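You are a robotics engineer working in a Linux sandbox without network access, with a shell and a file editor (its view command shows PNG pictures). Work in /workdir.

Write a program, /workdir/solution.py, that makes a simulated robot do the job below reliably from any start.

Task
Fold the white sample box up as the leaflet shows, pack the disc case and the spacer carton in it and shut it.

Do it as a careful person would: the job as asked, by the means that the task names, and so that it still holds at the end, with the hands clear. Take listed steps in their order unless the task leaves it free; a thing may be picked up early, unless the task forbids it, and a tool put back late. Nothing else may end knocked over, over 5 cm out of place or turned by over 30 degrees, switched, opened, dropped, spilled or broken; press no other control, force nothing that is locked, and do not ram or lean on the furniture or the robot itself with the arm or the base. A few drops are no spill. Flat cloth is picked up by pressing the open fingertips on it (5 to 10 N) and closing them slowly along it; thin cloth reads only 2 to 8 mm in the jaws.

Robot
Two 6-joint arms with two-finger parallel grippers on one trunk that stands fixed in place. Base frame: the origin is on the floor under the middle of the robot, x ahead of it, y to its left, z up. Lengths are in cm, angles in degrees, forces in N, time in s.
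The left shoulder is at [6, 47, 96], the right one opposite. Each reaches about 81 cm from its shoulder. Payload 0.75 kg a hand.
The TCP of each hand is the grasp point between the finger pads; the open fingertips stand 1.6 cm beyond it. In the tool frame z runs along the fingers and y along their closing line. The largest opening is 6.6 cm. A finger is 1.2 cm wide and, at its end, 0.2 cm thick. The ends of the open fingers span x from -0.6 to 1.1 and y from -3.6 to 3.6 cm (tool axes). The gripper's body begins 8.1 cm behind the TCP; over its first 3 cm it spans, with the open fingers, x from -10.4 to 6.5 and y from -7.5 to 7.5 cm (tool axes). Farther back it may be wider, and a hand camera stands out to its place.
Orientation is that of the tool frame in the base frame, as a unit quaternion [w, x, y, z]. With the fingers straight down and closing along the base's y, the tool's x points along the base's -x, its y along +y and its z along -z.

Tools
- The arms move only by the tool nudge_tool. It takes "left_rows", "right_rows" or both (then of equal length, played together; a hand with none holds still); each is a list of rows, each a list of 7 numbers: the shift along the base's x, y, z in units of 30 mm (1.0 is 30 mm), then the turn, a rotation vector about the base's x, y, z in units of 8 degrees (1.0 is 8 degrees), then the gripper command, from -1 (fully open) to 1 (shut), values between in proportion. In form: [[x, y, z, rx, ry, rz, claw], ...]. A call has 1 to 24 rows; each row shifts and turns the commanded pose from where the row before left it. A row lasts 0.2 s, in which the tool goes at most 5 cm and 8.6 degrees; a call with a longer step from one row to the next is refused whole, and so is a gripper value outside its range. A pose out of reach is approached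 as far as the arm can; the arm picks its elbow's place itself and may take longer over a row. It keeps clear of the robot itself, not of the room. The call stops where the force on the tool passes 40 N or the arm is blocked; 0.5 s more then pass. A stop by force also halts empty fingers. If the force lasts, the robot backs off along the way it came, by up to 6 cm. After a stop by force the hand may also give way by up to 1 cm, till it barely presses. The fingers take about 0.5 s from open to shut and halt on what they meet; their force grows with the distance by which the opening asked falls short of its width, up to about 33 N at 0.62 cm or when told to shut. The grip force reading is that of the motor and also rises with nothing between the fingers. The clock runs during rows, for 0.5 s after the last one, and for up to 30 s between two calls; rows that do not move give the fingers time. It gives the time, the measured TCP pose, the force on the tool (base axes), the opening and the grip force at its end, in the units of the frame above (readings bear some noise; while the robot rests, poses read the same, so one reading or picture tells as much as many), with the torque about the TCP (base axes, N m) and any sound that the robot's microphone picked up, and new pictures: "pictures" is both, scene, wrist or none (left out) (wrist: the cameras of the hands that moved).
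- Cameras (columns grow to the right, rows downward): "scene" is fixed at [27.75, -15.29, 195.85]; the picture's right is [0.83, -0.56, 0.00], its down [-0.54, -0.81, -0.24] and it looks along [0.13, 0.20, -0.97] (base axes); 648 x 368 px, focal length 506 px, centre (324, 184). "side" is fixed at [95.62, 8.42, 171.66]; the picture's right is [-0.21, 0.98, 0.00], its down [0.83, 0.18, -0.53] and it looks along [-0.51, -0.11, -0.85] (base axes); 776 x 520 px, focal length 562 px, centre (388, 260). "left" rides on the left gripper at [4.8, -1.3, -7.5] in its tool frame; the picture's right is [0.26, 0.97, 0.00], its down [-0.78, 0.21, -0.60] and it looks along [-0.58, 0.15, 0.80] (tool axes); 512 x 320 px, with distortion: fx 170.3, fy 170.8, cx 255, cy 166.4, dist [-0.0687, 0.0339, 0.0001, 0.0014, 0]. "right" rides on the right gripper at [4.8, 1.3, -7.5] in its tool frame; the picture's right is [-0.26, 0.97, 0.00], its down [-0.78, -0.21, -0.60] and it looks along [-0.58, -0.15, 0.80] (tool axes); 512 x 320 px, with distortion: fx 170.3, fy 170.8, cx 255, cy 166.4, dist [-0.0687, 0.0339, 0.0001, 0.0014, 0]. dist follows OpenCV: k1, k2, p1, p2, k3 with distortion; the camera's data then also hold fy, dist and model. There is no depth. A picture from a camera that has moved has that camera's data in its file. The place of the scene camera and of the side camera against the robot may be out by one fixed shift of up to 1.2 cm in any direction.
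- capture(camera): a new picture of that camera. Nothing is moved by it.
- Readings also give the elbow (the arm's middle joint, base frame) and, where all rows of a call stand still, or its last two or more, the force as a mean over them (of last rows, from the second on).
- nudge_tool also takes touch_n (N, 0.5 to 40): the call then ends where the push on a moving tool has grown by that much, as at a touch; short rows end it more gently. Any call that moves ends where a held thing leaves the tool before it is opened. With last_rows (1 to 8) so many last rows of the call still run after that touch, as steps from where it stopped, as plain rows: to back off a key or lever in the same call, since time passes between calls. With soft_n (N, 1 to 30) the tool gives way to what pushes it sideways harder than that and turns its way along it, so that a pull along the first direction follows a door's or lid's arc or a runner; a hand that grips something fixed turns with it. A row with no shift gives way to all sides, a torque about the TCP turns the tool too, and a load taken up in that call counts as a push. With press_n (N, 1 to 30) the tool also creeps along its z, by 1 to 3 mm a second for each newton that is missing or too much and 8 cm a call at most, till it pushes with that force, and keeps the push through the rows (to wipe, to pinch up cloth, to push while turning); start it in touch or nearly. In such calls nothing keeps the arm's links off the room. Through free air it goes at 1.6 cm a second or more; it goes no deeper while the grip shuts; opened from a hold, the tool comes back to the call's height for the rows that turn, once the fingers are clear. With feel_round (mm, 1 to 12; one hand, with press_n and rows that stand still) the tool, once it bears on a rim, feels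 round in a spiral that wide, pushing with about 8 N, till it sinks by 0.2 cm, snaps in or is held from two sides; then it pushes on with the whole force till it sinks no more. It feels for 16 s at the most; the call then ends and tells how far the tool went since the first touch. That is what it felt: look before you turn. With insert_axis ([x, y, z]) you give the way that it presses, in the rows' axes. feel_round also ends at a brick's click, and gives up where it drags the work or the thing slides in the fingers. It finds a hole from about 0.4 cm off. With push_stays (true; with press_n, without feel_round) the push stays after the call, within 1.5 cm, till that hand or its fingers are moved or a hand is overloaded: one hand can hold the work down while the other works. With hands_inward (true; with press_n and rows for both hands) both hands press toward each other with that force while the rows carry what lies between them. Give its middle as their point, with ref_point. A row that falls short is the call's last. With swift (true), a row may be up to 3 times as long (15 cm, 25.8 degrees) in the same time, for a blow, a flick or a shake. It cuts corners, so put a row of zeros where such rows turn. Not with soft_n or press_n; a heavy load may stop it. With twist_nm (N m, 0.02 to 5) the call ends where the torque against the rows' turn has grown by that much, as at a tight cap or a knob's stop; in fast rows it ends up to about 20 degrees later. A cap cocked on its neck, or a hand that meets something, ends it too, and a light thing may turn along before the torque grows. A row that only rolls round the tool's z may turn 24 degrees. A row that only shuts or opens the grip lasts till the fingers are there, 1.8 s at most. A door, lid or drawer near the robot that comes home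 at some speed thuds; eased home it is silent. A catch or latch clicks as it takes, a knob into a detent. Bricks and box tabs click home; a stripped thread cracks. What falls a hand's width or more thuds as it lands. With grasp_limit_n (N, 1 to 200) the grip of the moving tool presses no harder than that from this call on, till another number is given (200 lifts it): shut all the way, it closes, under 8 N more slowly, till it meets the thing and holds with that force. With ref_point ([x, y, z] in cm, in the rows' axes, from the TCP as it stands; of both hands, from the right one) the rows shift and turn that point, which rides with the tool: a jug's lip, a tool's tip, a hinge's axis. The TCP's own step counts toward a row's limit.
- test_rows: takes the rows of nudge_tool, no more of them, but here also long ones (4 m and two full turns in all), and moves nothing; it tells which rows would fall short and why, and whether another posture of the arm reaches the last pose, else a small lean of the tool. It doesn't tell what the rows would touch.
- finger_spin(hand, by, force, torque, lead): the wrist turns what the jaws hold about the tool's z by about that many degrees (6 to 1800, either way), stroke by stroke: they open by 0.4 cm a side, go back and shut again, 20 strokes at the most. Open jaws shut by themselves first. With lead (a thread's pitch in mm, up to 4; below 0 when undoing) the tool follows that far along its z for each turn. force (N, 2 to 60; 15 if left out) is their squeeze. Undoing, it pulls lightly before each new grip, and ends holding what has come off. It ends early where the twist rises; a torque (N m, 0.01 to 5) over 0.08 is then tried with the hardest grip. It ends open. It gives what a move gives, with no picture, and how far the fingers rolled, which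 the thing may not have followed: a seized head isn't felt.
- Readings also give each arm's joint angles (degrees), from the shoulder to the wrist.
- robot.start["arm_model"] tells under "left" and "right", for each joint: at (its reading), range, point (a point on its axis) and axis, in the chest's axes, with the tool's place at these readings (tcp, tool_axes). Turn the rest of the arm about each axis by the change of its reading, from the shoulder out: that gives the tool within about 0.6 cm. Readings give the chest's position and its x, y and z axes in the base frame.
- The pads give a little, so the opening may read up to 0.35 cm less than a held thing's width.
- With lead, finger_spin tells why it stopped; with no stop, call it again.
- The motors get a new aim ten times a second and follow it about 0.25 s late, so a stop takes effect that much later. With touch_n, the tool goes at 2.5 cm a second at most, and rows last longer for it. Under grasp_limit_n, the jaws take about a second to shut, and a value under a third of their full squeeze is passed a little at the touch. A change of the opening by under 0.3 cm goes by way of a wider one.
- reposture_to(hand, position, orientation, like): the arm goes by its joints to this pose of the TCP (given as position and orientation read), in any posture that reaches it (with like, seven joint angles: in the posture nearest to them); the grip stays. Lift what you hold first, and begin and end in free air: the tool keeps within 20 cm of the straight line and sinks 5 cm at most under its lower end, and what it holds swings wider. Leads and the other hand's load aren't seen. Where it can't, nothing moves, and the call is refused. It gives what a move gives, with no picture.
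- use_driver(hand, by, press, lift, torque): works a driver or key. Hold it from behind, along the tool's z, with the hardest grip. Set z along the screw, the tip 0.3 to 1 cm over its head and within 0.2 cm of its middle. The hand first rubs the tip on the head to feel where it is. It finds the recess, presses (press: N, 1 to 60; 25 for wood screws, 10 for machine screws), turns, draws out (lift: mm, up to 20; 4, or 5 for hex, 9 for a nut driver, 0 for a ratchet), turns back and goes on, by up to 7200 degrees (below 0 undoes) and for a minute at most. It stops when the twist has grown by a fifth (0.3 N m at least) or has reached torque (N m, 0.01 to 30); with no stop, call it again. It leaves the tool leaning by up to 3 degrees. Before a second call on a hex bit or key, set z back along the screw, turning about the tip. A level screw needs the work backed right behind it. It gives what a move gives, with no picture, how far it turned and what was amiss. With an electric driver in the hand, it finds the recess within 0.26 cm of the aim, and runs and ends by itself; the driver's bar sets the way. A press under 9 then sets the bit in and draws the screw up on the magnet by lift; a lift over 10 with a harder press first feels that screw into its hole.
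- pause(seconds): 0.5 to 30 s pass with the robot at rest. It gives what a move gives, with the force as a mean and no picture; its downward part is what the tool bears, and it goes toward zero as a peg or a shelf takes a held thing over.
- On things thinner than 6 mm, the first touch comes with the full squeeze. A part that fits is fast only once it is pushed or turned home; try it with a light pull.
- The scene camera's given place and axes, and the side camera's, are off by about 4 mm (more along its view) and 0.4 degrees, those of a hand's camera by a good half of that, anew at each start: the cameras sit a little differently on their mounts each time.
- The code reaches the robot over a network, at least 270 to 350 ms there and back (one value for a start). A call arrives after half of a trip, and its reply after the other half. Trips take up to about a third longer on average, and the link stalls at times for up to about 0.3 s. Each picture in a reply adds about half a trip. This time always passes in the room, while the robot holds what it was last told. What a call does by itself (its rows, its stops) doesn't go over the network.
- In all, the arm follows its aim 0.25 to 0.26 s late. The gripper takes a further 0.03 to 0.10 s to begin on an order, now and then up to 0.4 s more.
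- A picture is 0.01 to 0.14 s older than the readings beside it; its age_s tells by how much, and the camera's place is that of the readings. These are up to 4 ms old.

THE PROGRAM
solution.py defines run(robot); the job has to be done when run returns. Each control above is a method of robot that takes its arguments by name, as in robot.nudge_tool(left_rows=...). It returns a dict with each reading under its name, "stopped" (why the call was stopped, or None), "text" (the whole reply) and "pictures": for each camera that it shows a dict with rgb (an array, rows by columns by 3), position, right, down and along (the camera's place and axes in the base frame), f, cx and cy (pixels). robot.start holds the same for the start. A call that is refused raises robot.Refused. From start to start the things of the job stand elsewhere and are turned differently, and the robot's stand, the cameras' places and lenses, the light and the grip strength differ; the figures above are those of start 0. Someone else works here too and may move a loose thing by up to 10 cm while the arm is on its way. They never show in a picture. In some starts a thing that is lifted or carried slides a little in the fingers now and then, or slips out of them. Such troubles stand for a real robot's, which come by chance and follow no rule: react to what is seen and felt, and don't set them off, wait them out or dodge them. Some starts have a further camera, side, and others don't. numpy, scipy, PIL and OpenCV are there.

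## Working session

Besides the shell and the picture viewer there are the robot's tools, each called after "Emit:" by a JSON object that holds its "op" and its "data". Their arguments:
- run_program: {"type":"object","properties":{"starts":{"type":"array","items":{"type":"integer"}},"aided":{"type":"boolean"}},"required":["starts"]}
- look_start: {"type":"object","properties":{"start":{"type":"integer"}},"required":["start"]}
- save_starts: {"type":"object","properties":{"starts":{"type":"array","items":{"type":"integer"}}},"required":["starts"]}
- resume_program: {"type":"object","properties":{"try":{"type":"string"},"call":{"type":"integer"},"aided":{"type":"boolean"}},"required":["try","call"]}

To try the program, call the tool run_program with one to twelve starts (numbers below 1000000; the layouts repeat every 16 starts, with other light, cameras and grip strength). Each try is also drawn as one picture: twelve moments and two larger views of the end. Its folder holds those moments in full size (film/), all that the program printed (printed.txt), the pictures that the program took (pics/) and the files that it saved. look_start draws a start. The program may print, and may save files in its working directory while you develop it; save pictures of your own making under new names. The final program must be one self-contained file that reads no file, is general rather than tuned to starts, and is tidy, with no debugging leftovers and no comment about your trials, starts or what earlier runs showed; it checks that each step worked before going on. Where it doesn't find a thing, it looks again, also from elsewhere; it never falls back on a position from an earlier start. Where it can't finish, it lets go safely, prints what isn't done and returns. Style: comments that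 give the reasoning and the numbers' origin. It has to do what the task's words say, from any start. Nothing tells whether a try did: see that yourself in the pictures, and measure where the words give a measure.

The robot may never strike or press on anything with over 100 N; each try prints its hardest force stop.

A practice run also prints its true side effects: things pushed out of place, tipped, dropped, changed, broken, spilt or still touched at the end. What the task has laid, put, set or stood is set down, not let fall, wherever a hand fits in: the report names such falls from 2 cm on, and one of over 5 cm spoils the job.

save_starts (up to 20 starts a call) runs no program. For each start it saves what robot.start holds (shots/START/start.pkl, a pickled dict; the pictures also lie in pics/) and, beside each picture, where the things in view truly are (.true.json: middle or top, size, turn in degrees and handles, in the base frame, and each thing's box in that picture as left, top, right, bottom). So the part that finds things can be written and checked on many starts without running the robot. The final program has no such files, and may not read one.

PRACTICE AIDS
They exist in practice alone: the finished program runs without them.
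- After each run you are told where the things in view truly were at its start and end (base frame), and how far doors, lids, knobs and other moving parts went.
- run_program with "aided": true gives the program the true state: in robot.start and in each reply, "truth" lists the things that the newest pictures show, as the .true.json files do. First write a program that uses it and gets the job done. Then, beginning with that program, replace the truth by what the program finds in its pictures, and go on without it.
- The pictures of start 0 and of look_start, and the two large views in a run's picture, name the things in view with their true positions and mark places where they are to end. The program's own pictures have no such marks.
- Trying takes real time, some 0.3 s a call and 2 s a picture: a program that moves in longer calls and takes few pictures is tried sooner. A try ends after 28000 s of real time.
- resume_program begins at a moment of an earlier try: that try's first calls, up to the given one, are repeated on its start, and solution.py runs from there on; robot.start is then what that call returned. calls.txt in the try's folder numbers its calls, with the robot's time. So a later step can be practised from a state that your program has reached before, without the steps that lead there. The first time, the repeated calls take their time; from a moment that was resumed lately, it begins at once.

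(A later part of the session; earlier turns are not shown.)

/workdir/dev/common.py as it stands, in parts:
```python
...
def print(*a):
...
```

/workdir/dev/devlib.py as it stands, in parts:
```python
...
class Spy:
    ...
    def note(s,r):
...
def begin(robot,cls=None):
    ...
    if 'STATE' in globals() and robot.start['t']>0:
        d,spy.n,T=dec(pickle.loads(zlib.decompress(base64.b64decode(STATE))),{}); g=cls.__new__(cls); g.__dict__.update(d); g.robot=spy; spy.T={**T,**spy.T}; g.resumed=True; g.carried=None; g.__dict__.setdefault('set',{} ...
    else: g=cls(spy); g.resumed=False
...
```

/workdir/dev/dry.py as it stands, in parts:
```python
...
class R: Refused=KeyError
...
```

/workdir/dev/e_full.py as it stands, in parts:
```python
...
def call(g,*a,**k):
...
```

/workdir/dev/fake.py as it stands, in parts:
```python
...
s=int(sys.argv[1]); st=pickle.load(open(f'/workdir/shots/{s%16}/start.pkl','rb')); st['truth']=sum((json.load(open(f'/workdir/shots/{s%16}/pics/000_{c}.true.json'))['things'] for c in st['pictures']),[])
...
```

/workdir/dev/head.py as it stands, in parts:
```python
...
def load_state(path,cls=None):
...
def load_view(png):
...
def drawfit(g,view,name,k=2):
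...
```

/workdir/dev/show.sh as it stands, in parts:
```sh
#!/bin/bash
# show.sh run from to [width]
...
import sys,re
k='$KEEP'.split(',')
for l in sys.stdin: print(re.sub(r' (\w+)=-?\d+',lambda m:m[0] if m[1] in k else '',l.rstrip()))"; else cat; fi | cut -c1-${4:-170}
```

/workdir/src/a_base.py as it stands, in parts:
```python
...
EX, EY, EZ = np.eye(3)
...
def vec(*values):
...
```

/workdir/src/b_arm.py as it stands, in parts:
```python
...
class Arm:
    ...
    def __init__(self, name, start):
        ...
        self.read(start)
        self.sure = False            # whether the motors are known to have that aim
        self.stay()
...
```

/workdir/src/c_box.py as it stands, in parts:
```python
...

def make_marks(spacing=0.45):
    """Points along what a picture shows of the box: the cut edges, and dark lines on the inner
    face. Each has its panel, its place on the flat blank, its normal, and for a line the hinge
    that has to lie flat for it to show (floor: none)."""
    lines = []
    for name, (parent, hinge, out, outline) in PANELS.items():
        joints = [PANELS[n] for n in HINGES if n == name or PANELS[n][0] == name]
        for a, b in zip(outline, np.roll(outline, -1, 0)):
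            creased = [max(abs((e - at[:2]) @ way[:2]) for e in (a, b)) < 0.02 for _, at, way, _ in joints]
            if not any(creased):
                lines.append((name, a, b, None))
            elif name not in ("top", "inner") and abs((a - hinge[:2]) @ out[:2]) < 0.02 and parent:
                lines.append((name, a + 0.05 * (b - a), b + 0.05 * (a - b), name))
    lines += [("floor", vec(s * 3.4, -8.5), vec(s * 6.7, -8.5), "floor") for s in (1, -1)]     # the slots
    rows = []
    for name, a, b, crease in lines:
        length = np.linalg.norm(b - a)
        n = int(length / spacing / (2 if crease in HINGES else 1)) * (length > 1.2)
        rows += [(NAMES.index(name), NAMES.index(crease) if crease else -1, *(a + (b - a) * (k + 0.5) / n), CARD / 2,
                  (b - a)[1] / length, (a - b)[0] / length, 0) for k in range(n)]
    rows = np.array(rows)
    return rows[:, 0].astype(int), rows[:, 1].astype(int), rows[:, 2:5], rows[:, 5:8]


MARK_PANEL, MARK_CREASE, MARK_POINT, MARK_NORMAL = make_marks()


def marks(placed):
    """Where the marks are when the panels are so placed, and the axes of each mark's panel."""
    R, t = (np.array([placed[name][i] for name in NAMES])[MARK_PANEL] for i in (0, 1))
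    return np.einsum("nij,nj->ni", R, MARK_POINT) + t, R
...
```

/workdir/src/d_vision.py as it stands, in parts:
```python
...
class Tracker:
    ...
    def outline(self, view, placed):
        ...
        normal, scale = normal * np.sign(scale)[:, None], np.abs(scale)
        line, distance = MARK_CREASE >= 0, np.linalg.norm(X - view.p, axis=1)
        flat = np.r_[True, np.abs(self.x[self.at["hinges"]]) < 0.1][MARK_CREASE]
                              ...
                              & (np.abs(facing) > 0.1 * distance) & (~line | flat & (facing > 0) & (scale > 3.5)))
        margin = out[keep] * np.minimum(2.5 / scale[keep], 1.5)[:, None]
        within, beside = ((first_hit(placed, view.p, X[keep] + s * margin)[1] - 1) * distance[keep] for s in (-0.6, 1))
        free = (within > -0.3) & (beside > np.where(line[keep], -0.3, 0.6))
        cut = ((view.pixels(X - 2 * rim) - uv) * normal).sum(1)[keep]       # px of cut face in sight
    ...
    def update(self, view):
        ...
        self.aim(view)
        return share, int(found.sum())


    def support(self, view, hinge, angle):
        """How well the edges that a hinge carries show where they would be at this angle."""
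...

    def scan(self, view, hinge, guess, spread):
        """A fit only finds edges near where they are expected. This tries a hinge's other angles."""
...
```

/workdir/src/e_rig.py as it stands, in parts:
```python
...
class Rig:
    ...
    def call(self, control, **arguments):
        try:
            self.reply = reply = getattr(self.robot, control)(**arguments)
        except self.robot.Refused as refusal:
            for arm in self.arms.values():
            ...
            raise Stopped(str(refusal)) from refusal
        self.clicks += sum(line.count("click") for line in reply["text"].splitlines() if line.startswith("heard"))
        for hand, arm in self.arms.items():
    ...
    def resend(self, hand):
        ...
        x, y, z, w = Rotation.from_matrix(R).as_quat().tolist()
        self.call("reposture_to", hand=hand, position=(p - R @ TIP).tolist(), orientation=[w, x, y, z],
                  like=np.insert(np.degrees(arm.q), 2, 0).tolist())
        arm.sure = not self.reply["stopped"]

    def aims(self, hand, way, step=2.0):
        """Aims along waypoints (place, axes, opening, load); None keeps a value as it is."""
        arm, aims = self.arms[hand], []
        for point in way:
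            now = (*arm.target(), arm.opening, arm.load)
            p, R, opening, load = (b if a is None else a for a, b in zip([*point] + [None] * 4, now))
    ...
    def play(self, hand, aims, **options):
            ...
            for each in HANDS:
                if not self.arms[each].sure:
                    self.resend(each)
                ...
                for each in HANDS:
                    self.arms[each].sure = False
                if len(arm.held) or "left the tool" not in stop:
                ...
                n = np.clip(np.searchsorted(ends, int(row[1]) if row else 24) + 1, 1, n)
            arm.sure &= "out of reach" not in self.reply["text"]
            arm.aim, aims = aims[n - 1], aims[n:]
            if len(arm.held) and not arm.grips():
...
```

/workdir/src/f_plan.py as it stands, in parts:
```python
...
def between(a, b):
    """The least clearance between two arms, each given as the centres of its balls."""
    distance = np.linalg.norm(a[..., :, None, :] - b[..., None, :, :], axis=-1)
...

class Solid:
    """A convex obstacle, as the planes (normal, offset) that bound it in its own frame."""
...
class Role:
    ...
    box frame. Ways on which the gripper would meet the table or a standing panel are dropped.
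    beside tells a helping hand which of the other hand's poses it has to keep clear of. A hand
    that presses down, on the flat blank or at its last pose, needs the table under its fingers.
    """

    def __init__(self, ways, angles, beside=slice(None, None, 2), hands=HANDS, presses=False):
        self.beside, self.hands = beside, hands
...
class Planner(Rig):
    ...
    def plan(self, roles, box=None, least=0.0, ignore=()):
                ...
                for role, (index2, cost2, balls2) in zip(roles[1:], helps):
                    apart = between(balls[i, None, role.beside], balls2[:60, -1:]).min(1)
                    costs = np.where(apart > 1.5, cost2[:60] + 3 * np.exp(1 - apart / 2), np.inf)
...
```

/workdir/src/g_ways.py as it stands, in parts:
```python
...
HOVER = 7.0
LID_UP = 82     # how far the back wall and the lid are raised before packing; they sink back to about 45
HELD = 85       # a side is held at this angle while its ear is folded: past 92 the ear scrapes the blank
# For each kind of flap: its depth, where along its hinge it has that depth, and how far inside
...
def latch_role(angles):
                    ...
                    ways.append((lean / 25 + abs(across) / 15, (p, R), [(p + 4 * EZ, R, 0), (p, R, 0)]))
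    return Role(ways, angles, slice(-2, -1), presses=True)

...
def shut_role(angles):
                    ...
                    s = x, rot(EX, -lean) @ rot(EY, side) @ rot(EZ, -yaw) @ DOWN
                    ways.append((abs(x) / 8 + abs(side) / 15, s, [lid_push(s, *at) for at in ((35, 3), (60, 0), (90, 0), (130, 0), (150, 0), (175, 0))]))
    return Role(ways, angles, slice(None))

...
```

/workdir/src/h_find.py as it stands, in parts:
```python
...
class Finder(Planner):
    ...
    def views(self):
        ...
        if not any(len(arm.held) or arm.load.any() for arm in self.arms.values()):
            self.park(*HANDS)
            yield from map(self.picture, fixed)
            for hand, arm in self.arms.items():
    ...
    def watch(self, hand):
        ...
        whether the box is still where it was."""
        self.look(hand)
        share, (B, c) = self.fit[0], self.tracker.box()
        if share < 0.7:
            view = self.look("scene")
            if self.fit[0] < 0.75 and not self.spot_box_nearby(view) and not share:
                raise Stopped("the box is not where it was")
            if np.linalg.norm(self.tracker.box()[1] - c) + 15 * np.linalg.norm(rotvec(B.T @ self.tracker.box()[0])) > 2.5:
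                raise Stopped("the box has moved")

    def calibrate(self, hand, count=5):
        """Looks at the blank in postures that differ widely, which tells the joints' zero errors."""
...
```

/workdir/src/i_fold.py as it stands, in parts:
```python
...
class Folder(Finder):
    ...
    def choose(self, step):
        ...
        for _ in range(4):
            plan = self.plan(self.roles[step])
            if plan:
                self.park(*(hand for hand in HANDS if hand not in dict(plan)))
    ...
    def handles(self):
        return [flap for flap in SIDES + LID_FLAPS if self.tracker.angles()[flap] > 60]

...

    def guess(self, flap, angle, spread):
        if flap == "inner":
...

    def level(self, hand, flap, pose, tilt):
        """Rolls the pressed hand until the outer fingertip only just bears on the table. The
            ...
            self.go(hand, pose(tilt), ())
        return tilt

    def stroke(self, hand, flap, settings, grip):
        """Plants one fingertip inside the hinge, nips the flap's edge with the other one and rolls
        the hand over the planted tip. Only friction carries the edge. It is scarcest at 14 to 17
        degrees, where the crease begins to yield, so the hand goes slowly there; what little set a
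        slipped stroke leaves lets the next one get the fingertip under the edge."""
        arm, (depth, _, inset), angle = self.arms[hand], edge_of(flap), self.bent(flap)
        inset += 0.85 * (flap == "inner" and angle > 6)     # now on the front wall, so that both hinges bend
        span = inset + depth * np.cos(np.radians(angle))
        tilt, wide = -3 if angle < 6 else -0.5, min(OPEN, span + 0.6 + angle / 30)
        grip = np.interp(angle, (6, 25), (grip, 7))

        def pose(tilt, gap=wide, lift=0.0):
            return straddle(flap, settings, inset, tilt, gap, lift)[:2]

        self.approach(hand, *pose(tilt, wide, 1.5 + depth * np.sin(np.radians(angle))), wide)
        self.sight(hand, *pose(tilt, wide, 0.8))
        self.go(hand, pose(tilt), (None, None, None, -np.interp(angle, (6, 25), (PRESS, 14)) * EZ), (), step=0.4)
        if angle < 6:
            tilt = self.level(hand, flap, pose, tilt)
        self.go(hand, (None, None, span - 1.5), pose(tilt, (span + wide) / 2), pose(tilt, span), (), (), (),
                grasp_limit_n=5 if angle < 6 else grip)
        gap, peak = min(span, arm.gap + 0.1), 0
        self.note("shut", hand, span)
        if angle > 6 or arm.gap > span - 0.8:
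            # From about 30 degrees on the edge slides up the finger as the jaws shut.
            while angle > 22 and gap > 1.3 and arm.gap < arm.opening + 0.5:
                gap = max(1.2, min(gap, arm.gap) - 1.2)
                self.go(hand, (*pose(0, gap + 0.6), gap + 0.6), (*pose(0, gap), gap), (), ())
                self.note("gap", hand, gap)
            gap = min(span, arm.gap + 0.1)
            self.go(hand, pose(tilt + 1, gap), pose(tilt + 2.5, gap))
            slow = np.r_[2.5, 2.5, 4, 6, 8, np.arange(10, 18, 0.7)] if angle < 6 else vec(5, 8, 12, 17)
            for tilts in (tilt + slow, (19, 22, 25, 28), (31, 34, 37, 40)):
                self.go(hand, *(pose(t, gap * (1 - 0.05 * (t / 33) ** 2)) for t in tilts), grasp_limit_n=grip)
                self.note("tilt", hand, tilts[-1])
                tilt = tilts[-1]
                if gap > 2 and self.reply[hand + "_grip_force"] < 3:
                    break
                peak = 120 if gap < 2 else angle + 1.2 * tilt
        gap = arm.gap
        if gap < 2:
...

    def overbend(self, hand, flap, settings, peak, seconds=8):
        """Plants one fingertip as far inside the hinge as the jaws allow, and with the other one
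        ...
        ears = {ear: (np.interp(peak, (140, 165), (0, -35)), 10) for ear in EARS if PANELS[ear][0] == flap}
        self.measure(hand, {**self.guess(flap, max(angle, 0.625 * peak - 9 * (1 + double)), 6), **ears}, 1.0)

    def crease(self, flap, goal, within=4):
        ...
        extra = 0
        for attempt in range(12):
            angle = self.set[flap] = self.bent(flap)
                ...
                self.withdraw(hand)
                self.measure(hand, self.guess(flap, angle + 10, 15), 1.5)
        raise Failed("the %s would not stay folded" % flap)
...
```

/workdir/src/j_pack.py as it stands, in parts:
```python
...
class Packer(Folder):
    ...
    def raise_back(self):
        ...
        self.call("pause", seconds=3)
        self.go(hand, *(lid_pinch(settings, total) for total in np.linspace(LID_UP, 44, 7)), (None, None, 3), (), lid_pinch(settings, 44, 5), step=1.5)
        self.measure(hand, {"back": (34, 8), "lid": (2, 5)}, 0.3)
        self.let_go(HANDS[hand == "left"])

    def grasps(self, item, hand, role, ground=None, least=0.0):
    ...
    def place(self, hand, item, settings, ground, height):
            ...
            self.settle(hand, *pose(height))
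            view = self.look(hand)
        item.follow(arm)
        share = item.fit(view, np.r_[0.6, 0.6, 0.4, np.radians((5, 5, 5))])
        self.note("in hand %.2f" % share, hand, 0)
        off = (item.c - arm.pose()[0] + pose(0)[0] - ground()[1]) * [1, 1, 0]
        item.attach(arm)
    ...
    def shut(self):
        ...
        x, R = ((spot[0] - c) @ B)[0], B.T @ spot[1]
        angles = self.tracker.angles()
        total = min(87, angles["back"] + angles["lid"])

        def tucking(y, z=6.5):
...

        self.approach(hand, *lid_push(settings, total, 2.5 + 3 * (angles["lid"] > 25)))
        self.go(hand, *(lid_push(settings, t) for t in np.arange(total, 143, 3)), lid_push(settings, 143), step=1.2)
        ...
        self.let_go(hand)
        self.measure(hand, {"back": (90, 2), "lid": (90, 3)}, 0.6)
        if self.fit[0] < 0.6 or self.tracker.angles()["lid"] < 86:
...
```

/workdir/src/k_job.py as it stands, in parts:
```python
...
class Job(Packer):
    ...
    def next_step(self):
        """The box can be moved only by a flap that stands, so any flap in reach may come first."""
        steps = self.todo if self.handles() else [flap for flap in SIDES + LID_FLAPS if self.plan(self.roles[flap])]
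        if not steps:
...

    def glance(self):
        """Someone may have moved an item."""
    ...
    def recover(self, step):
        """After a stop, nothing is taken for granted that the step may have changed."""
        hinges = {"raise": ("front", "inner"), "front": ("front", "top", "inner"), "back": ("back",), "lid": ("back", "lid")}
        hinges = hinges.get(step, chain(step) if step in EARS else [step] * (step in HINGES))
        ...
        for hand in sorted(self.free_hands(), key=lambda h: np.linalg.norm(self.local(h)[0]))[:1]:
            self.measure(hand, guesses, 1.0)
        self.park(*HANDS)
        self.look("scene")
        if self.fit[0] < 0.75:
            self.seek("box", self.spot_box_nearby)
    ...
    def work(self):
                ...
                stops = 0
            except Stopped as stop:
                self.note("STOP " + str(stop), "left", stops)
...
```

```bash
cd /workdir && cp -r src bak/src_0600 && cp dev/e_full.py dev/e.py && cat > /tmp/ed1.py <<'E'
import re
def sub(f,a,b,n=1):
    p='/workdir/src/'+f; s=open(p).read(); assert s.count(a)>=1,(f,a); assert n!=1 or s.count(a)==1,(f,a,s.count(a)); open(p,'w').write(s.replace(a,b))
def between(f,a,b,new):
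    p='/workdir/src/'+f; s=open(p).read(); i=s.index(a); j=s.index(b,i) if b else len(s); open(p,'w').write(s[:i]+new+s[j:])
E
cat > /tmp/e2.py <<'E'
exec(open('/tmp/ed1.py').read())
# --- rig
between('e_rig.py','        try:\n            self.reply = reply','        self.clicks +=','        self.reply = reply = getattr(self.robot, control)(**arguments)\n')
between('e_rig.py','        self.call("reposture_to"','    def aims','''        try:
            self.call("reposture_to", hand=hand, position=(p - R @ TIP).tolist(), orientation=[w, x, y, z],
                      like=np.insert(np.degrees(arm.q), 2, 0).tolist())
            arm.knows = "aim" if not self.reply["stopped"] else "nothing"
        except self.robot.Refused:      # too near the other arm; rows can still lead away from there
            if arm.knows == "nothing":
                arm.aim, arm.knows = arm.fk(arm.q)[:2], "roughly"

''')
sub('e_rig.py','if not self.arms[each].sure:','if self.arms[each].knows != "aim":')
sub('e_rig.py','self.arms[each].sure = False','self.arms[each].knows = "nothing"')
sub('e_rig.py','            arm.sure &= "out of reach" not in self.reply["text"]\n','            if "out of reach" in self.reply["text"]:\n                arm.knows = "nothing"\n')
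sub('b_arm.py','self.sure = False            # whether the motors are known to have that aim','self.knows = "nothing"       # of the aim that the motors have: "aim", "roughly" or "nothing"')
# --- arms apart
between('f_plan.py','    """The least clearance between two arms','class Solid','''    """The least clearance between two arms, each given as the centres of its balls. The robot
    itself keeps 1.7 cm more round a forearm, as test_rows tells."""
    radii = RADII + 1.7 * (np.arange(len(RADII)) >= IS_BODY.stop)
    distance = np.linalg.norm(a[..., :, None, :] - b[..., None, :, :], axis=-1)
    return (distance - radii[:, None] - radii).min((-1, -2))


''')
sub('f_plan.py','''    beside tells a helping hand which of the other hand's poses it has to keep clear of. A hand
    that presses down, on the flat blank or at its last pose, needs the table under its fingers.''','''    beside tells for a helping hand which poses of the other hand and of its own may coincide. A
    hand that presses down, on the flat blank or at its last pose, needs the table under it.''')
sub('f_plan.py','beside=slice(None, None, 2)','beside=np.s_[::2, -1:]')
sub('f_plan.py','apart = between(balls[i, None, role.beside], balls2[:60, -1:]).min(1)','apart = between(balls[i, role.beside[0], None], balls2[:60, None, role.beside[1]]).min((1, 2))')
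sub('g_ways.py','slice(-2, -1), presses=True)','np.s_[-2:-1, :], presses=True)')
sub('g_ways.py','''for at in ((35, 3), (60, 0), (90, 0), (130, 0), (150, 0), (175, 0))]))
    return Role(ways, angles, slice(None))''','''for at in ((LID_LOW, 2), (60, 0), (90, 0), (130, 0), (150, 0), (175, 0))]))
    return Role(ways, angles)''')
sub('g_ways.py','LID_UP = 82     # how far the back wall and the lid are raised before packing; they sink back to about 45','LID_UP = 82     # how far the back wall and the lid are raised before packing\nLID_LOW = 26    # the angle to which the lid\'s weight then draws them back')
# --- marks on folds
between('c_box.py','def make_marks','def marks(','''def make_marks(spacing=0.45):
    """Points along what a picture shows of the box: cut edges, folds, and dark lines on the inner
    face. Each has its panel, its hinge (0: none), its sort, its place on the flat blank and its
    normal. A hinge shows as a line while it lies flat and as a fold when it is bent."""
    lines = []
    for name, (parent, _, _, outline) in PANELS.items():
        joints = [(n, *PANELS[n][1:3]) for n in HINGES if n == name or PANELS[n][0] == name]
        for a, b in zip(outline, np.roll(outline, -1, 0)):
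            hinges = [n for n, at, way in joints if max(abs((e - at[:2]) @ way[:2]) for e in (a, b)) < 0.02]
            if not hinges:
                lines.append((name, "floor", CUT, a, b))
            elif name != "top":
                sorts = [FOLD] + [LINE] * (hinges[0] == name != "inner")
                lines += [(name, hinges[0], sort, a + 0.05 * (b - a), b + 0.05 * (a - b)) for sort in sorts]
    lines += [("floor", "floor", LINE, vec(s * 3.4, -8.5), vec(s * 6.7, -8.5)) for s in (1, -1)]     # the slots
    rows = []
    for name, hinge, sort, a, b in lines:
        length = np.linalg.norm(b - a)
        n, normal = int(length / spacing / (2 if hinge in HINGES else 1)) * (length > 1.2), (b - a)[::-1] * [1, -1] / length
        rows += [(NAMES.index(name), NAMES.index(hinge), sort, *(a + (b - a) * (k + 0.5) / n + 0.1 * (sort == FOLD) * normal),
                  CARD / 2, *normal, 0) for k in range(n)]
    rows = np.array(rows)
    return *rows[:, :3].astype(int).T, rows[:, 3:6], rows[:, 6:]


CUT, FOLD, LINE = range(3)
MARK_PANEL, MARK_HINGE, MARK_SORT, MARK_POINT, MARK_NORMAL = make_marks()


''')
between('d_vision.py','        line, distance = MARK_CREASE','        margin = out','''        line, distance = MARK_SORT == LINE, np.linalg.norm(X - view.p, axis=1)
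        bent = np.r_[0, np.abs(self.x[self.at["hinges"]])][MARK_HINGE]
        shown = np.choose(MARK_SORT, (True, bent > 0.4, (bent < 0.1) & (facing > 0) & (scale > 3.5)))
        keep = np.flatnonzero(shown & view.shows(uv) & ((X - view.p) @ view.R[:, 2] > 2) & (scale > 0.7)
                              & (np.abs(facing) > 0.1 * distance))
''')
sub('d_vision.py','(beside > np.where(line[keep], -0.3, 0.6))','(beside > vec(0.6, 1e9, -0.3)[MARK_SORT[keep]])')
sub('d_vision.py','''        return share, int(found.sum())


    def support''','''        return share, int(found.sum())

    def support''')
sub('d_vision.py','''    def scan(self, view, hinge, guess, spread):''','''    def best_case(self, view, cases, spread):
        """Fits a picture with each of several sets of angles, and keeps the one that explains most."""
        before, fits = (self.x, self.P), []
        for angles in cases:
            self.x, self.P = (a.copy() for a in before)
            for hinge, angle in angles.items():
                self.expect(hinge, angle, spread)
            share, count = self.update(view)
            fits.append((share and count * (1 - 0.55 / share), self.x, self.P))
        _, self.x, self.P = max(fits, key=lambda fit: fit[0])
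        self.publish()

    def scan(self, view, hinge, guess, spread):''')
# --- watch
sub('h_find.py','''        self.look(hand)
        share, (B, c) = self.fit[0], self.tracker.box()
        if share < 0.7:
            view = self.look("scene")
            if self.fit[0] < 0.75 and not self.spot_box_nearby(view) and not share:''','''        view = self.look(hand)
        share, (B, c) = self.fit[0], self.tracker.box()
        if share < 0.7:
            scene = self.look("scene")
            if self.fit[0] < 0.75 and not self.spot_box_nearby(scene) and not share:''')
sub('h_find.py','''                raise Stopped("the box has moved")
''','''                raise Stopped("the box has moved")
        return view
''')
sub('j_pack.py','            view = self.look(hand)\n','            view = self.watch(hand)\n')
# --- choose
sub('i_fold.py','''            plan = self.plan(self.roles[step])
            if plan:''','''            plan = self.plan(self.roles[step]) or not self.handles() and self.plan(self.roles[step], least=-0.7)
            if plan:''')
sub('i_fold.py','[flap] > 60]','[flap] > 45]')
between('i_fold.py','    def guess(self','    def level','')
between('i_fold.py','    def stroke(self','    def overbend','''    def stroke(self, hand, flap, settings, grip):
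        """Plants one fingertip inside the hinge, nips the flap's edge with the other one and rolls
        the hand over the planted tip."""
        arm, (depth, _, inset), angle = self.arms[hand], edge_of(flap), self.bent(flap)
        flat = angle < 6
        inset += 0.85 * (flap == "inner" and not flat)      # now on the front wall, so that both hinges bend
        span = inset + depth * np.cos(np.radians(angle))
        tilt, wide = -3 if flat else -0.5, min(OPEN, span + 0.6 + angle / 30)
        grip = np.interp(angle, (6, 25), (grip, 7))

        def pose(tilt, gap=wide, lift=0.0):
            return straddle(flap, settings, inset, tilt, gap, lift)[:2]

        self.approach(hand, *pose(tilt, wide, 1.5 + depth * np.sin(np.radians(angle))), wide)
        self.sight(hand, *pose(tilt, wide, 0.8))
        self.go(hand, pose(tilt), (None, None, None, -np.interp(angle, (6, 25), (PRESS, 17)) * EZ), (), step=0.4)
        if flat:
            tilt = self.level(hand, flap, pose, tilt)
        self.go(hand, (None, None, span - 1.5), pose(tilt, (span + wide) / 2), pose(tilt, span), (), (), (),
                grasp_limit_n=5 if flat else grip)
        self.note("shut", hand, span)
        peak, tilt = self.pry(hand, pose, tilt, span, grip) if flat else self.roll_up(hand, pose, angle, grip)
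        if not flat:
            peak = tilt + np.degrees(np.arccos(np.clip((arm.gap - inset * np.cos(np.radians(tilt))) / depth, 0, 1))) - 8
        # The flap is let go while the box is still held down, lest its spring push the box away.
        self.go(hand, (*pose(tilt, arm.gap), arm.gap))
        self.go(hand, (*pose(tilt, OPEN), OPEN), (None, None, None, 0 * EZ), pose(tilt, OPEN, 1), step=0.7)
        self.go(hand, pose(0, OPEN, 5.5))
        rest = max(angle, 0.625 * peak - 9 * (1 + 0.5 * (flap == "inner")))
        self.measure(hand, {flap: (rest, 8 if flat else 12)}, 1.0 if peak > 90 else 0.4)

    def pry(self, hand, pose, tilt, span, grip):
        """On a flat flap only friction carries the edge. It is scarcest at 14 to 17 degrees, where
        the crease begins to yield, so the hand goes slowly there; what little set a slipped stroke
        leaves lets the next one get the fingertip under the edge. Returns the angle to which the
        flap has come, and the hand's tilt."""
        gap, peak = min(span, self.arms[hand].gap + 0.1), 0
        if gap > span - 0.7:
            self.go(hand, pose(tilt + 1, gap), pose(tilt + 2.5, gap))
            for tilts in (tilt + np.r_[2.5, 2.5, 4, 6, 8, np.arange(10, 18, 0.7)], (19, 22, 25, 28), (31, 34, 37, 40)):
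                self.go(hand, *(pose(t, gap * (1 - 0.05 * (t / 33) ** 2)) for t in tilts), grasp_limit_n=grip)
                self.note("tilt", hand, tilts[-1])
                tilt = tilts[-1]
                if self.reply[hand + "_grip_force"] < 3:
                    break
                peak = 1.2 * tilt
        return peak, tilt

    def roll_up(self, hand, pose, angle, grip):
        """The edge of a flap that stands ajar slides up the finger once it meets it steeply enough.
        So the jaws shut on as long as they can, and the hand rolls on whenever they stall."""
        arm, tilt = self.arms[hand], 0
        while tilt < 40:
            gap = arm.gap
            if gap < arm.opening + 0.5 and arm.opening > 1.6:
                end = max(1.2, arm.opening - 1.2)
                self.go(hand, *((*pose(tilt, g), g) for g in ((gap + end) / 2, end)), (), (), grasp_limit_n=grip)
            else:
                tilts = tilt + np.arange(2, 41 - tilt if gap < 1.8 else 9, 2)
                self.go(hand, *(pose(t, gap) for t in tilts), grasp_limit_n=grip)
                tilt = tilts[-1]
            self.note("roll", hand, tilt)
        return angle, tilt

''')
sub('i_fold.py','''        peak, tilt = self.pry(hand, pose, tilt, span, grip) if flat else self.roll_up(hand, pose, angle, grip)
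        if not flat:
            peak =''','''        if flat:
            peak, tilt = self.pry(hand, pose, tilt, span, grip)
        else:
            tilt = self.roll_up(hand, pose)
            peak =''')
sub('i_fold.py','def roll_up(self, hand, pose, angle, grip):','def roll_up(self, hand, pose):')
sub('i_fold.py','(), (), grasp_limit_n=grip)\n            else:','(), ())\n            else:')
sub('i_fold.py','for t in tilts), grasp_limit_n=grip)\n                tilt = tilts[-1]\n            self.note("roll"','for t in tilts))\n                tilt = tilts[-1]\n            self.note("roll"')
sub('i_fold.py','        return angle, tilt\n','        return tilt\n')
sub('i_fold.py','{**self.guess(flap, max(angle, 0.625 * peak - 9 * (1 + double)), 6), **ears}','{flap: (max(angle, 0.625 * peak - 9 * (1 + double)), 6), **ears}')
sub('i_fold.py','self.guess(flap, angle + 10, 15)','{flap: (angle + 10, 15)}')
sub('i_fold.py','for attempt in range(12):','for attempt in range(20):')
# --- lid
sub('j_pack.py','''np.linspace(LID_UP, 44, 7)), (None, None, 3), (), lid_pinch(settings, 44, 5), step=1.5)
        self.measure(hand, {"back": (34, 8), "lid": (2, 5)}, 0.3)
        self.let_go(HANDS[hand == "left"])''','''np.linspace(LID_UP, 38, 8)), (None, None, 3), (), lid_pinch(settings, 38, 5), step=1.5)
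        self.let_go(HANDS[hand == "left"])
        self.see_lid()

    def see_lid(self):
        """The lid may lie flat, stand raised, have sprung back, stand on its tuck or be shut."""
        self.tracker.expect("back", 45, 20)
        self.park(*HANDS)
        self.tracker.disturb(0.7, 2)
        cases = (0, 0), (LID_LOW, 2), (40, 25), (52, 53), (72, 62), (88, 72), (90, 90)
        self.tracker.best_case(self.picture("scene"), [{"back": back, "lid": lid} for back, lid in cases], 5)
        self.note("lid seen %.0f %.0f" % (self.tracker.angles()["back"], self.tracker.angles()["lid"]), "left", 0)''')
sub('j_pack.py','''        self.tracker.expect("back", 45, 20)
        self.park(*HANDS)
''','''        self.park(*HANDS)
''')
sub('j_pack.py','''        self.let_go(HANDS[hand == "left"])
        self.see_lid()''','''        self.tracker.expect("back", LID_LOW, 5)
        self.let_go(HANDS[hand == "left"])
        self.see_lid()
        if self.tracker.angles()["back"] < LID_LOW - 8:
            raise Stopped("the back wall has not stayed up")''')
sub('j_pack.py','''        angles = self.tracker.angles()
        total = min(87, angles["back"] + angles["lid"])
''','''        angles = self.tracker.angles()
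        total = max(LID_LOW - 2, min(70, angles["back"] + angles["lid"] - 20))
''')
sub('j_pack.py','lid_push(settings, total, 2.5 + 3 * (angles["lid"] > 25))','lid_push(settings, total, 2)')
between('j_pack.py','        self.measure(hand, {"back": (90, 2)',None,'''        self.tracker.expect("back", 52, 5)      # the hands leave as if it had sprung back
        self.tracker.expect("lid", 53, 5)
        self.see_lid()
        if min(self.tracker.angles()[hinge] for hinge in ("back", "lid")) < 84:
            raise Stopped("the lid has not stayed shut")
''')
# --- job
between('k_job.py','        steps = self.todo if self.handles()','    def glance','''        if self.handles():
            return self.todo[0]
        # The box creeps a little under the strokes, so a flap with reach to spare is better.
        for flaps, spare in ((SIDES, 2), (SIDES, 0.7), (LID_FLAPS, 1), (SIDES + LID_FLAPS, 0), (SIDES + LID_FLAPS, -0.7)):
            for flap in flaps:
                if self.plan(self.roles[flap], least=spare):
                    return flap
        raise Failed("no hand reaches a flap of the box")

''')
sub('k_job.py','''"front": ("front", "top", "inner"), "back": ("back",), "lid": ("back", "lid")}''','''"front": ("front", "top", "inner"), "back": (), "lid": ()}''')
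sub('k_job.py','''[:1]:
            self.measure(hand, guesses, 1.0)
        self.park(*HANDS)
''','''[:1]:
            if guesses:
                self.measure(hand, guesses, 1.0)
        if step in ("back", "lid"):
            self.see_lid()
        self.park(*HANDS)
        self.tracker.disturb(0.5, 1.5)
''')
sub('k_job.py','except Stopped as stop:','except Failed as stop:')
E
python /tmp/e2.py && sed -i "s/a.__dict__.setdefault('sure',True)/a.__dict__.setdefault('knows','aim' if a.__dict__.get('sure',True) else 'nothing')/" dev/devlib.py && dev/build.sh && grep -n "sure\|MARK_CREASE" src/*.py dev/fake.py dev/dry.py | grep -v measure; cat dev/dry.py
```

```text
exec(open('/workdir/dev/head.py').read())
import time
class R: Refused=KeyError
def make(s):
    r=R(); r.start=start(s); g=Job(r); v=View('scene',r.start['pictures']['scene']); g.tracker.aim(v)
    T={**truth(s%16),**truth(s%16+16)}; b=T['white sample box']
    g.spot_table(v); g.tracker.put(rot(EZ,b['yaw']),vec(*b['centre'])); g.tracker.update(v); g.tracker.put(rot(EZ,b['yaw']),vec(*b['centre'])); g.tracker.x[2]=74
    g.spot_leaflet(v); v2=View('side',r.start['pictures']['side']); g.spot_leaflet(v2)
    for it in g.items:
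        t=T[it.name]; lay(g,it,(rot(EZ,t['yaw']),vec(*t['centre'][:2],74)))
    return g
def lay(g,it,ground):
    it.R=ground[0]; it.c=ground[1]+it.size[2]/2*EZ; g.solids[it.name]=Solid.block(it.size,it.c,it.R)
def setang(g,step):
    A={'raise':{'front':20},'front':dict(front=90,top=90,inner=90),'back':dict(back=40)}.get(step,{step:90} if step in HINGES else {})
    for k,v in A.items(): g.tracker.expect(k,v,1)
def fake(g,out):
    def pick(h,it,s): out.append(' <%s %s %s'%(it.name[:4],h[0],s[0]))
    def place(h,it,s,ground,height):
        lay(g,it,ground()); out.append('->%.0f,%.0f,%.0f a%.0f>'%(*it.c[:2],it.yaw(),g.aside(it,it.ground())) if height<5 else '>')
    def rake(it,h,s):
        B,c=it.ground(); top=s[0]@s[2]<abs(it.size@s[2])/2-.5; lay(g,it,(B,c-B@s[2]*(1.5 if top else 4))); out.append(' <rake %s %s %d %.0f>'%(it.name[:4],h[0],top,np.degrees(np.arccos(-s[1][2,2]))))
    def relocate(steps):
        place=g.handles() and g.find_place(steps,pinch_role(g.handles(),g.tracker.angles()))
        if not place: raise Failed('no place '+steps[0])
        g.tracker.put(*place[0][-1]); out.append(' [%s: %s %.0f,%.0f,%.0f n%d]'%(steps[0],place[1][0],*g.tracker.x[:2],np.degrees(g.tracker.x[3]),g.found))
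    g.pick,g.place,g.rake,g.relocate=pick,place,rake,relocate; g.park=lambda *a:None
if __name__=='__main__':
  for s in map(int,sys.argv[2:]):
    g=make(s); t=time.time(); out=['%d:'%s]; fake(g,out)
    try:
        while g.todo:
            g.tidy(); step=g.next_step()
            if step in [it.name for it in g.items]: g.pack([it for it in g.items if it.name==step][0])
            elif sys.argv[1]=='all': g.choose(step)
            setang(g,step); g.todo.remove(step)
    except Failed as e: out.append(' FAIL %s'%e)
    print(''.join(out),'%.0fs'%(time.time()-t),flush=True)
```

```bash
cd /workdir && cat > /tmp/e3.py <<'E'
exec(open('/tmp/ed1.py').read())
sub('i_fold.py','''        self.go(hand, (*pose(tilt, arm.gap), arm.gap))
        self.go(hand, (*pose(tilt, OPEN), OPEN), (None, None, None, 0 * EZ), pose(tilt, OPEN, 1), step=0.7)
''','''        self.go(hand, *((*pose(tilt, gap), gap) for gap in (arm.gap, OPEN)), (None, None, None, 0 * EZ), pose(tilt, OPEN, 1), step=0.7)
''')
between('j_pack.py','        self.park(*HANDS)\n        self.tracker.disturb(0.7, 2)','        self.note("lid seen','''        cases = (0, 0), (LID_LOW, 2), (40, 25), (52, 53), (72, 62), (88, 72), (90, 90)
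        for hands in ((), HANDS):       # once for the hands to get away, and once with a free view
            self.park(*hands)
            self.tracker.disturb(0.5, 1.5)
            self.tracker.best_case(self.picture("scene"), [{"back": back, "lid": lid} for back, lid in cases], 5)
''')
sub('j_pack.py','''        self.tracker.expect("back", 52, 5)      # the hands leave as if it had sprung back
        self.tracker.expect("lid", 53, 5)
''','')
sub('j_pack.py','''        self.tracker.expect("back", LID_LOW, 5)
''','')
E
python /tmp/e3.py; ls runs/060_start117/pics | tail -32 | grep png | tr '\n' ' '; ls runs/060_start117/state_*  | tail -30 | xargs -n1 basename | tr '\n' ' '; KEEP=back,lid dev/show.sh 060_start117 925 1100 170 | head -50
```

```text
916_left.png 921_left.png 929_left.png 932_left.png 937_left.png 945_left.png 948_left.png 951_left.png 968_left.png 974_left.png 982_scene.png 983_left.png 984_scene.png 990_right.png 991_scene.png 999_left.png state_764.pkl state_780.pkl state_795.pkl state_812.pkl state_829.pkl state_843.pkl state_860.pkl state_877.pkl state_892.pkl state_915.pkl state_92.pkl state_930.pkl state_954.pkl state_back.pkl state_cal.pkl state_disc_case.pkl state_front.pkl state_inner.pkl state_left_back_ear.pkl state_left_front_ear.pkl state_left_side.pkl state_left_wing.pkl state_lid.pkl state_raise.pkl state_right_back_ear.pkl state_right_front_ear.pkl state_right_side.pkl state_right_wing.pkl state_spacer_carton.pkl state_tuck.pkl  #925 over 157.0 gap 1.83 g1 F [ 2. 2. 18.] miss [0.12 0.32 0.02] box 41.7 -4.4 0
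 #926 held 157.0 gap 1.80 g1 F [ 0. 3. 20.] miss [0.12 0.33 0.01] box 41.7 -4.4 0
 look#929 scene 0.87 198 [41.55 -3.89 74.02] 7.1
#930 measured right wing guess 89 seen 91.0+-0.4 true 91.9; fit 0.98 129 box off [-0.15 0.62] 1.1
==== #931 back
#931 chose ('left', ('left wing', 0, 25, -1)) ('right', (([ 3. , -2. , 0.45]), ([-0. , -0.31, 0.95]), ([ 1., -0., 0.])))
 look#937 r 0.00 19 moved [-0. -0. -0.]
 look#938 scene 0.85 175 [41.55 -3.88 74.02] 7.1
 look#946 l 0.00 17 moved [0. 0. 0.]
 look#947 scene 0.88 185 [41.55 -3.88 74.02] 7.0
 #948 pinched 0.0 gap 0.22 g16 F [ 0. -0. -2.] miss [ 0.02 0.15 -0.41] box 41.7 -4.5 0
 #949 lid 24.1 gap 0.22 g16 F [-0. -2. -3.] miss [-0.12 0.09 -0.42] back=20 lid=5 box 41.7 -4.5 0
 #950 lid 53.1 gap 0.22 g15 F [-2. 3. -4.] miss [-0.18 0.23 -0.42] back=46 lid=5 box 41.7 -4.5 0
 #951 lid 82.0 gap 0.22 g15 F [-0. -1. -3.] miss [-0.14 0.1 -0.36] back=73 lid=6 box 41.7 -4.5 0
#954 measured back guess 34 seen 34.4+-2.9 true 26.0; lid guess 2 seen 3.0+-4.1 true -1.2; fit 0.91 29 box off [-0.3 0.71] 1.1
==== #956 disc case
#958 chose ('right', ((10, 0, 0), 180))
 #961 located 1.05 0.9 gap 6.60 ('disc', ([ 0.32, 0.5 , -0.72]), 1, 0)
 #965 located 1.02 0.1 gap 6.60 ('disc', ([ 0.33, 0.49, -0.78]), 1, 0)
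 #967 down 0.0 gap 6.53 g0 F [-5. -2. 4.] miss [-0.19 -0.12 0.12] back=26 lid=-1 box 41.7 -4.5 0
 #968 gripped 0.0 gap 5.32 ('disc', ([ 0.43, 0.49, -0.88]), 0, 0)
 look#974 r 0.72 38 moved [-0.07 -0.08 0.14]
 look#976 r 0.61 25 moved [-0. 0.02 0.03]
 #976 in hand 0.98 0.0 gap 5.32 ('disc', ([-0.25, 0.6 , -0.77]), 1, 0)
 #980 set 0.0 gap 5.32 ('disc', ([0.05, 1. , 6.03]), 2, 1)
 #982 located 1.20 0.7 gap 6.23 ('disc', ([-0.25, 0.62, -0.43]), 2, 0)
==== #983 spacer carton
#983 chose ('right', ((-10, 0, 0), 0))
 #988 located 1.00 0.3 gap 6.60 ('spac', ([0.38, 0.67, 0.25]), 1, 0)
 #992 located 1.00 0.0 gap 6.60 ('spac', ([0.39, 0.68, 0.22]), 1, 0)
 #994 down 0.0 gap 6.60 g0 F [-3. -1. -1.] miss [-0.26 -0.01 -0.31] back=26 lid=-1 box 41.7 -4.5 0
 #995 gripped 0.0 gap 4.95 ('spac', ([0.29, 0.68, 0.22]), 1, 0)
 look#999 r 0.00 8 moved [ 0. -0. -0.]
 look#1000 r 0.00 9 moved [ 0. -0. -0.]
 #1000 in hand 1.07 0.0 gap 4.95 ('disc', ([-0.25, 0.62, -0.43]), 2, 0) ('spac', ([-0.02, 0.54, -0.07]), 1, 0)
 #1006 set 0.0 gap 4.95 ('disc', ([-0.25, 0.62, -0.43]), 2, 0) ('spac', ([0.18, 0.54, 6.43]), 1, 0)
 #1008 located 1.01 0.1 gap 5.83 ('disc', ([-0.25, -0.18, -0.43]), 4, 0) ('spac', ([-0.03, 0.52, 0.05]), 1, 0)
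==== #1009 lid
#1009 chose ('left', (0, ([-0. , 0.37, 0.93]), ([ 0. , 0.93, -0.37]))) ('right', (([ 0. , -8.63, 5.59]), ([-0. , -0.42, 0.91]), ([ 1., -0., -0.])))
 look#1021 l 0.00 5 moved [-0. -0. 0.]
 look#1022 scene 0.90 188 [41.48 -3.71 74.03] 8.0
 look#1026 l 0.64 56 moved [-0.31 0.07 -0.13]
 look#1027 scene 0.88 190 [41.49 -3.76 74.04] 8.0
 #1029 over 143.0 gap 0.00 g6 F [-0. 1. -1.] miss [-0.22 -0.06 -0.04] back=28 box 41.8 -4.7 0
 #1031 hover 162.0 gap 0.00 g5 F [-1. -0. -1.] miss [-0.21 -0.01 -0.09] back=28 box 41.8 -4.7 0
 #1032 near 162.0 gap 0.00 g19 F [-3. -0. 1.] miss [-0.05 -0.07 -0.12] back=28 box 41.8 -4.7 0
 #1033 push 1.0 gap 0.00 g19 F [ 1. 1. -1.] miss [ 0.18 0.1 -0.21] back=28 box 41.8 -4.7 0
 #1034 push 1.7 gap 0.00 g19 F [-0. -1. -1.] miss [-0.14 -0. -0.13] back=28 box 41.8 -4.7 0
 #1035 push 0.2 gap 0.00 g19 F [-1. -0. 0.] miss [-0.06 0.01 -0.16] back=28 box 41.8 -4.7 0
 #1036 push 0.3 gap 0.00 g19 F [-0. -0. 0.] miss [-0.04 0.01 -0.14] back=28 box 41.8 -4.7 0
```

```bash
cd /workdir && ls runs/060_start117/pics | grep png | sort -n | tail -22 | tr '\n' ' '; cat > dev/t21.py <<'E'
exec(open('/workdir/dev/head.py').read())
import time
g=load_state('runs/060_start117/state_lid.pkl',Job); T=g.tracker
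v=load_view(sys.argv[1]); T.disturb(.5,1.5)
x,P=T.x.copy(),T.P.copy()
for back,lid in (0, 0), (LID_LOW, 2), (40, 25), (52, 53), (72, 62), (88, 72), (90, 90):
    T.x,T.P=x.copy(),P.copy(); T.expect('back',back,5); T.expect('lid',lid,5); t=time.time(); s,n=T.update(v); print(back,lid,'%.2f'%s,n,s and round(n*(1-.55/s)),T.x[:3],np.degrees(T.x[3]).round(1),T.angles()['back'].round(),T.angles()['lid'].round(),'%.1fs'%(time.time()-t))
    if back==LID_LOW: drawfit(g,v,'/tmp/a.png',4)
print(g.T['box'])
im=cv2.imread('/tmp/a.png'); uv=v.pixels(T.x[:3])*4; cv2.imwrite('/tmp/a.png',im[max(0,int(uv[1])-380):int(uv[1])+250,max(0,int(uv[0])-400):int(uv[0])+300])
E
python dev/t21.py runs/060_start117/pics/$(ls runs/060_start117/pics | grep scene.png | sort -n | awk -F_ '$1>1000' | head -1)
```

```text
1097_left.png 1098_scene.png 1099_left.png 1102_scene.png 1103_left.png 1106_scene.png 1107_scene.png 1108_side.png 1109_scene.png 1110_side.png 1112_left.png 1113_scene.png 1115_left.png 1116_scene.png 1118_left.png 1119_scene.png 1122_right.png 1123_scene.png 1125_right.png 1126_scene.png 1128_right.png 1129_scene.png 0 0 0.85 162 57 [41.61 -4.17 74.02] 6.4 16.0 10.0 0.1s
26 2 0.84 169 59 [41.59 -4.03 74.02] 6.8 22.0 3.0 0.1s
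40 25 0.84 155 53 [41.61 -4.08 74.02] 6.9 19.0 8.0 0.2s
52 53 0.64 136 18 [41.58 -3.99 74.02] 7.2 45.0 55.0 0.3s
72 62 0.68 87 17 [41.58 -4.   74.02] 6.9 90.0 74.0 0.9s
88 72 0.75 84 22 [41.61 -4.16 74.02] 6.7 100.0 74.0 0.3s
90 90 0.77 81 23 [41.61 -4.17 74.02] 6.7 99.0 89.0 0.1s
{'name': 'white sample box', 'centre': [41.7, -4.5, 74.1], 'size': [18.3, 18.3, 0.3], 'yaw': 6.0, 'tilt': 0, 'foot_top_z': [74.0, 74.3]}
```

View /tmp/a.png

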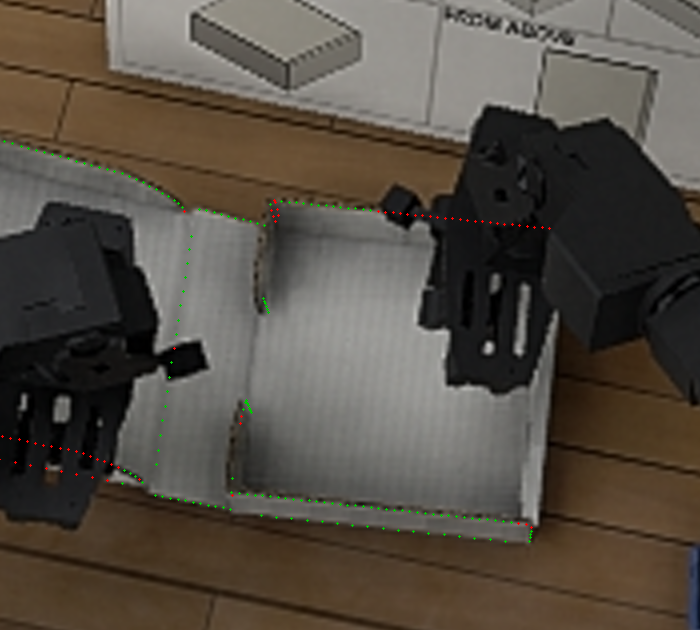

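```bash
cd /workdir && ls runs/060_start117/pics | grep scene.png | sort -n | tail -22 | tr '\n' ' '; grep -n "scene" runs/060_start117/out.txt | tail -14 | cut -c1-60; tail -3 runs/060_start117/calls.txt | cut -c1-150
```

```text
894_scene.png 896_scene.png 982_scene.png 984_scene.png 991_scene.png 1000_scene.png 1009_scene.png 1036_scene.png 1062_scene.png 1075_scene.png 1080_scene.png 1098_scene.png 1102_scene.png 1106_scene.png 1107_scene.png 1109_scene.png 1113_scene.png 1116_scene.png 1119_scene.png 1123_scene.png 1126_scene.png 1129_scene.png 286:   look#587 scene 0.93 359 [41.62 -2.59 74.02] 3.0
293:   look#600 scene 0.94 336 [41.52 -2.53 74.02] 3.3
370:   look#733 scene 0.89 291 [42.16 -3.22 74.05] 1.9
377:   look#747 scene 0.89 268 [42.16 -3.23 74.06] 1.9
424:   look#828 scene 0.88 242 [42.9  -3.62 74.06] -0.3
431:   look#842 scene 0.88 227 [42.92 -3.64 74.06] -0.3
480:   look#929 scene 0.87 198 [41.55 -3.89 74.02] 7.1
486:   look#938 scene 0.85 175 [41.55 -3.88 74.02] 7.1
488:   look#947 scene 0.88 185 [41.55 -3.88 74.02] 7.0
521:   look#1022 scene 0.90 188 [41.48 -3.71 74.03] 8.0
523:   look#1027 scene 0.88 190 [41.49 -3.76 74.04] 8.0
538:   look#1045 scene 0.69 83 [41.42 -1.86 74.04] 6.0
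542:   look#1049 scene 0.62 85 [41.51 -2.63 74.04] 6.3
545:   look#1053 scene 0.63 87 [41.49 -2.56 74.04] 6.3
1075 2520.8 s capture
1076 2522.1 s capture
1077 2526.8 s nudge_tool
```

```bash
cd /workdir && grep -l "lid=[5-9][0-9]" runs/*/out.txt | tail -8; for r in $(grep -l "lid=[5-9][0-9]" runs/*/out.txt | tail -4); do d=$(dirname $r); echo $d; grep "lid=" $r | tail -2 | cut -c1-200; ls $d/pics | grep scene.png | sort -n | tail -3 | tr '\n' ' '; ls $d | grep state_ | tail -3| tr '\n' ' '; done
```

```text
runs/055_start5/out.txt
runs/056_start5/out.txt
runs/057_start5/out.txt
runs/055_start5
   #1114 pressed 0.0 gap 0.00 g17 F [ 1. -2. 11.] miss [ 0.06  0.57 -0.72] inner=95 top=84 LBE=92 LS=91 front=90 back=90 RFE=90 LW=89 LFE=90 lid=93 RBE=90 RS=90 tuck=103 RW=90 box [40.5, -3.0, 74.1] 0
inner=95 top=84 LBE=92 LS=91 front=90 back=52 RFE=90 LW=89 LFE=90 lid=53 RBE=90 RS=90 tuck=103 RW=90
1199_scene.png 1201_scene.png state_1116.pkl runs/056_start5
   #1098 pressed 0.0 gap 0.00 g18 F [ 0. -0. 12.] miss [ 0.23  0.2  -0.  ] inner=104 top=75 LBE=92 LS=90 front=90 back=91 RFE=90 LW=90 LFE=90 lid=87 RBE=90 RS=90 tuck=15 RW=93 box [40.1, 0.1, 74.1] 0
inner=104 top=75 LBE=90 LS=90 front=90 back=52 RFE=90 LW=90 LFE=90 lid=54 RBE=99 RS=90 tuck=40 RW=93
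1032_scene.png 1181_scene.png 1183_scene.png state_back.pkl state_front.pkl state_packed.pkl runs/057_start5
   #1105 left 168.5 gap 0.00 g18 F [ 2. -4. -1.] miss [ 0.26 -0.17 -0.05] inner=99 top=80 LBE=92 LS=91 front=90 back=88 RFE=90 LW=90 LFE=90 lid=80 RBE=90 RS=90 tuck=93 RW=93 box 40.0 -0.6 0
   #1106 pressed 0.0 gap 0.00 g19 F [ 4. -6.  5.] miss [-0.01  0.15 -0.6 ] inner=99 top=80 LBE=90 LS=91 front=90 back=88 RFE=90 LW=90 LFE=90 lid=95 RBE=90 RS=90 tuck=86 RW=93 box 40.0 -0.6 0
1195_scene.png 1197_scene.png 
```

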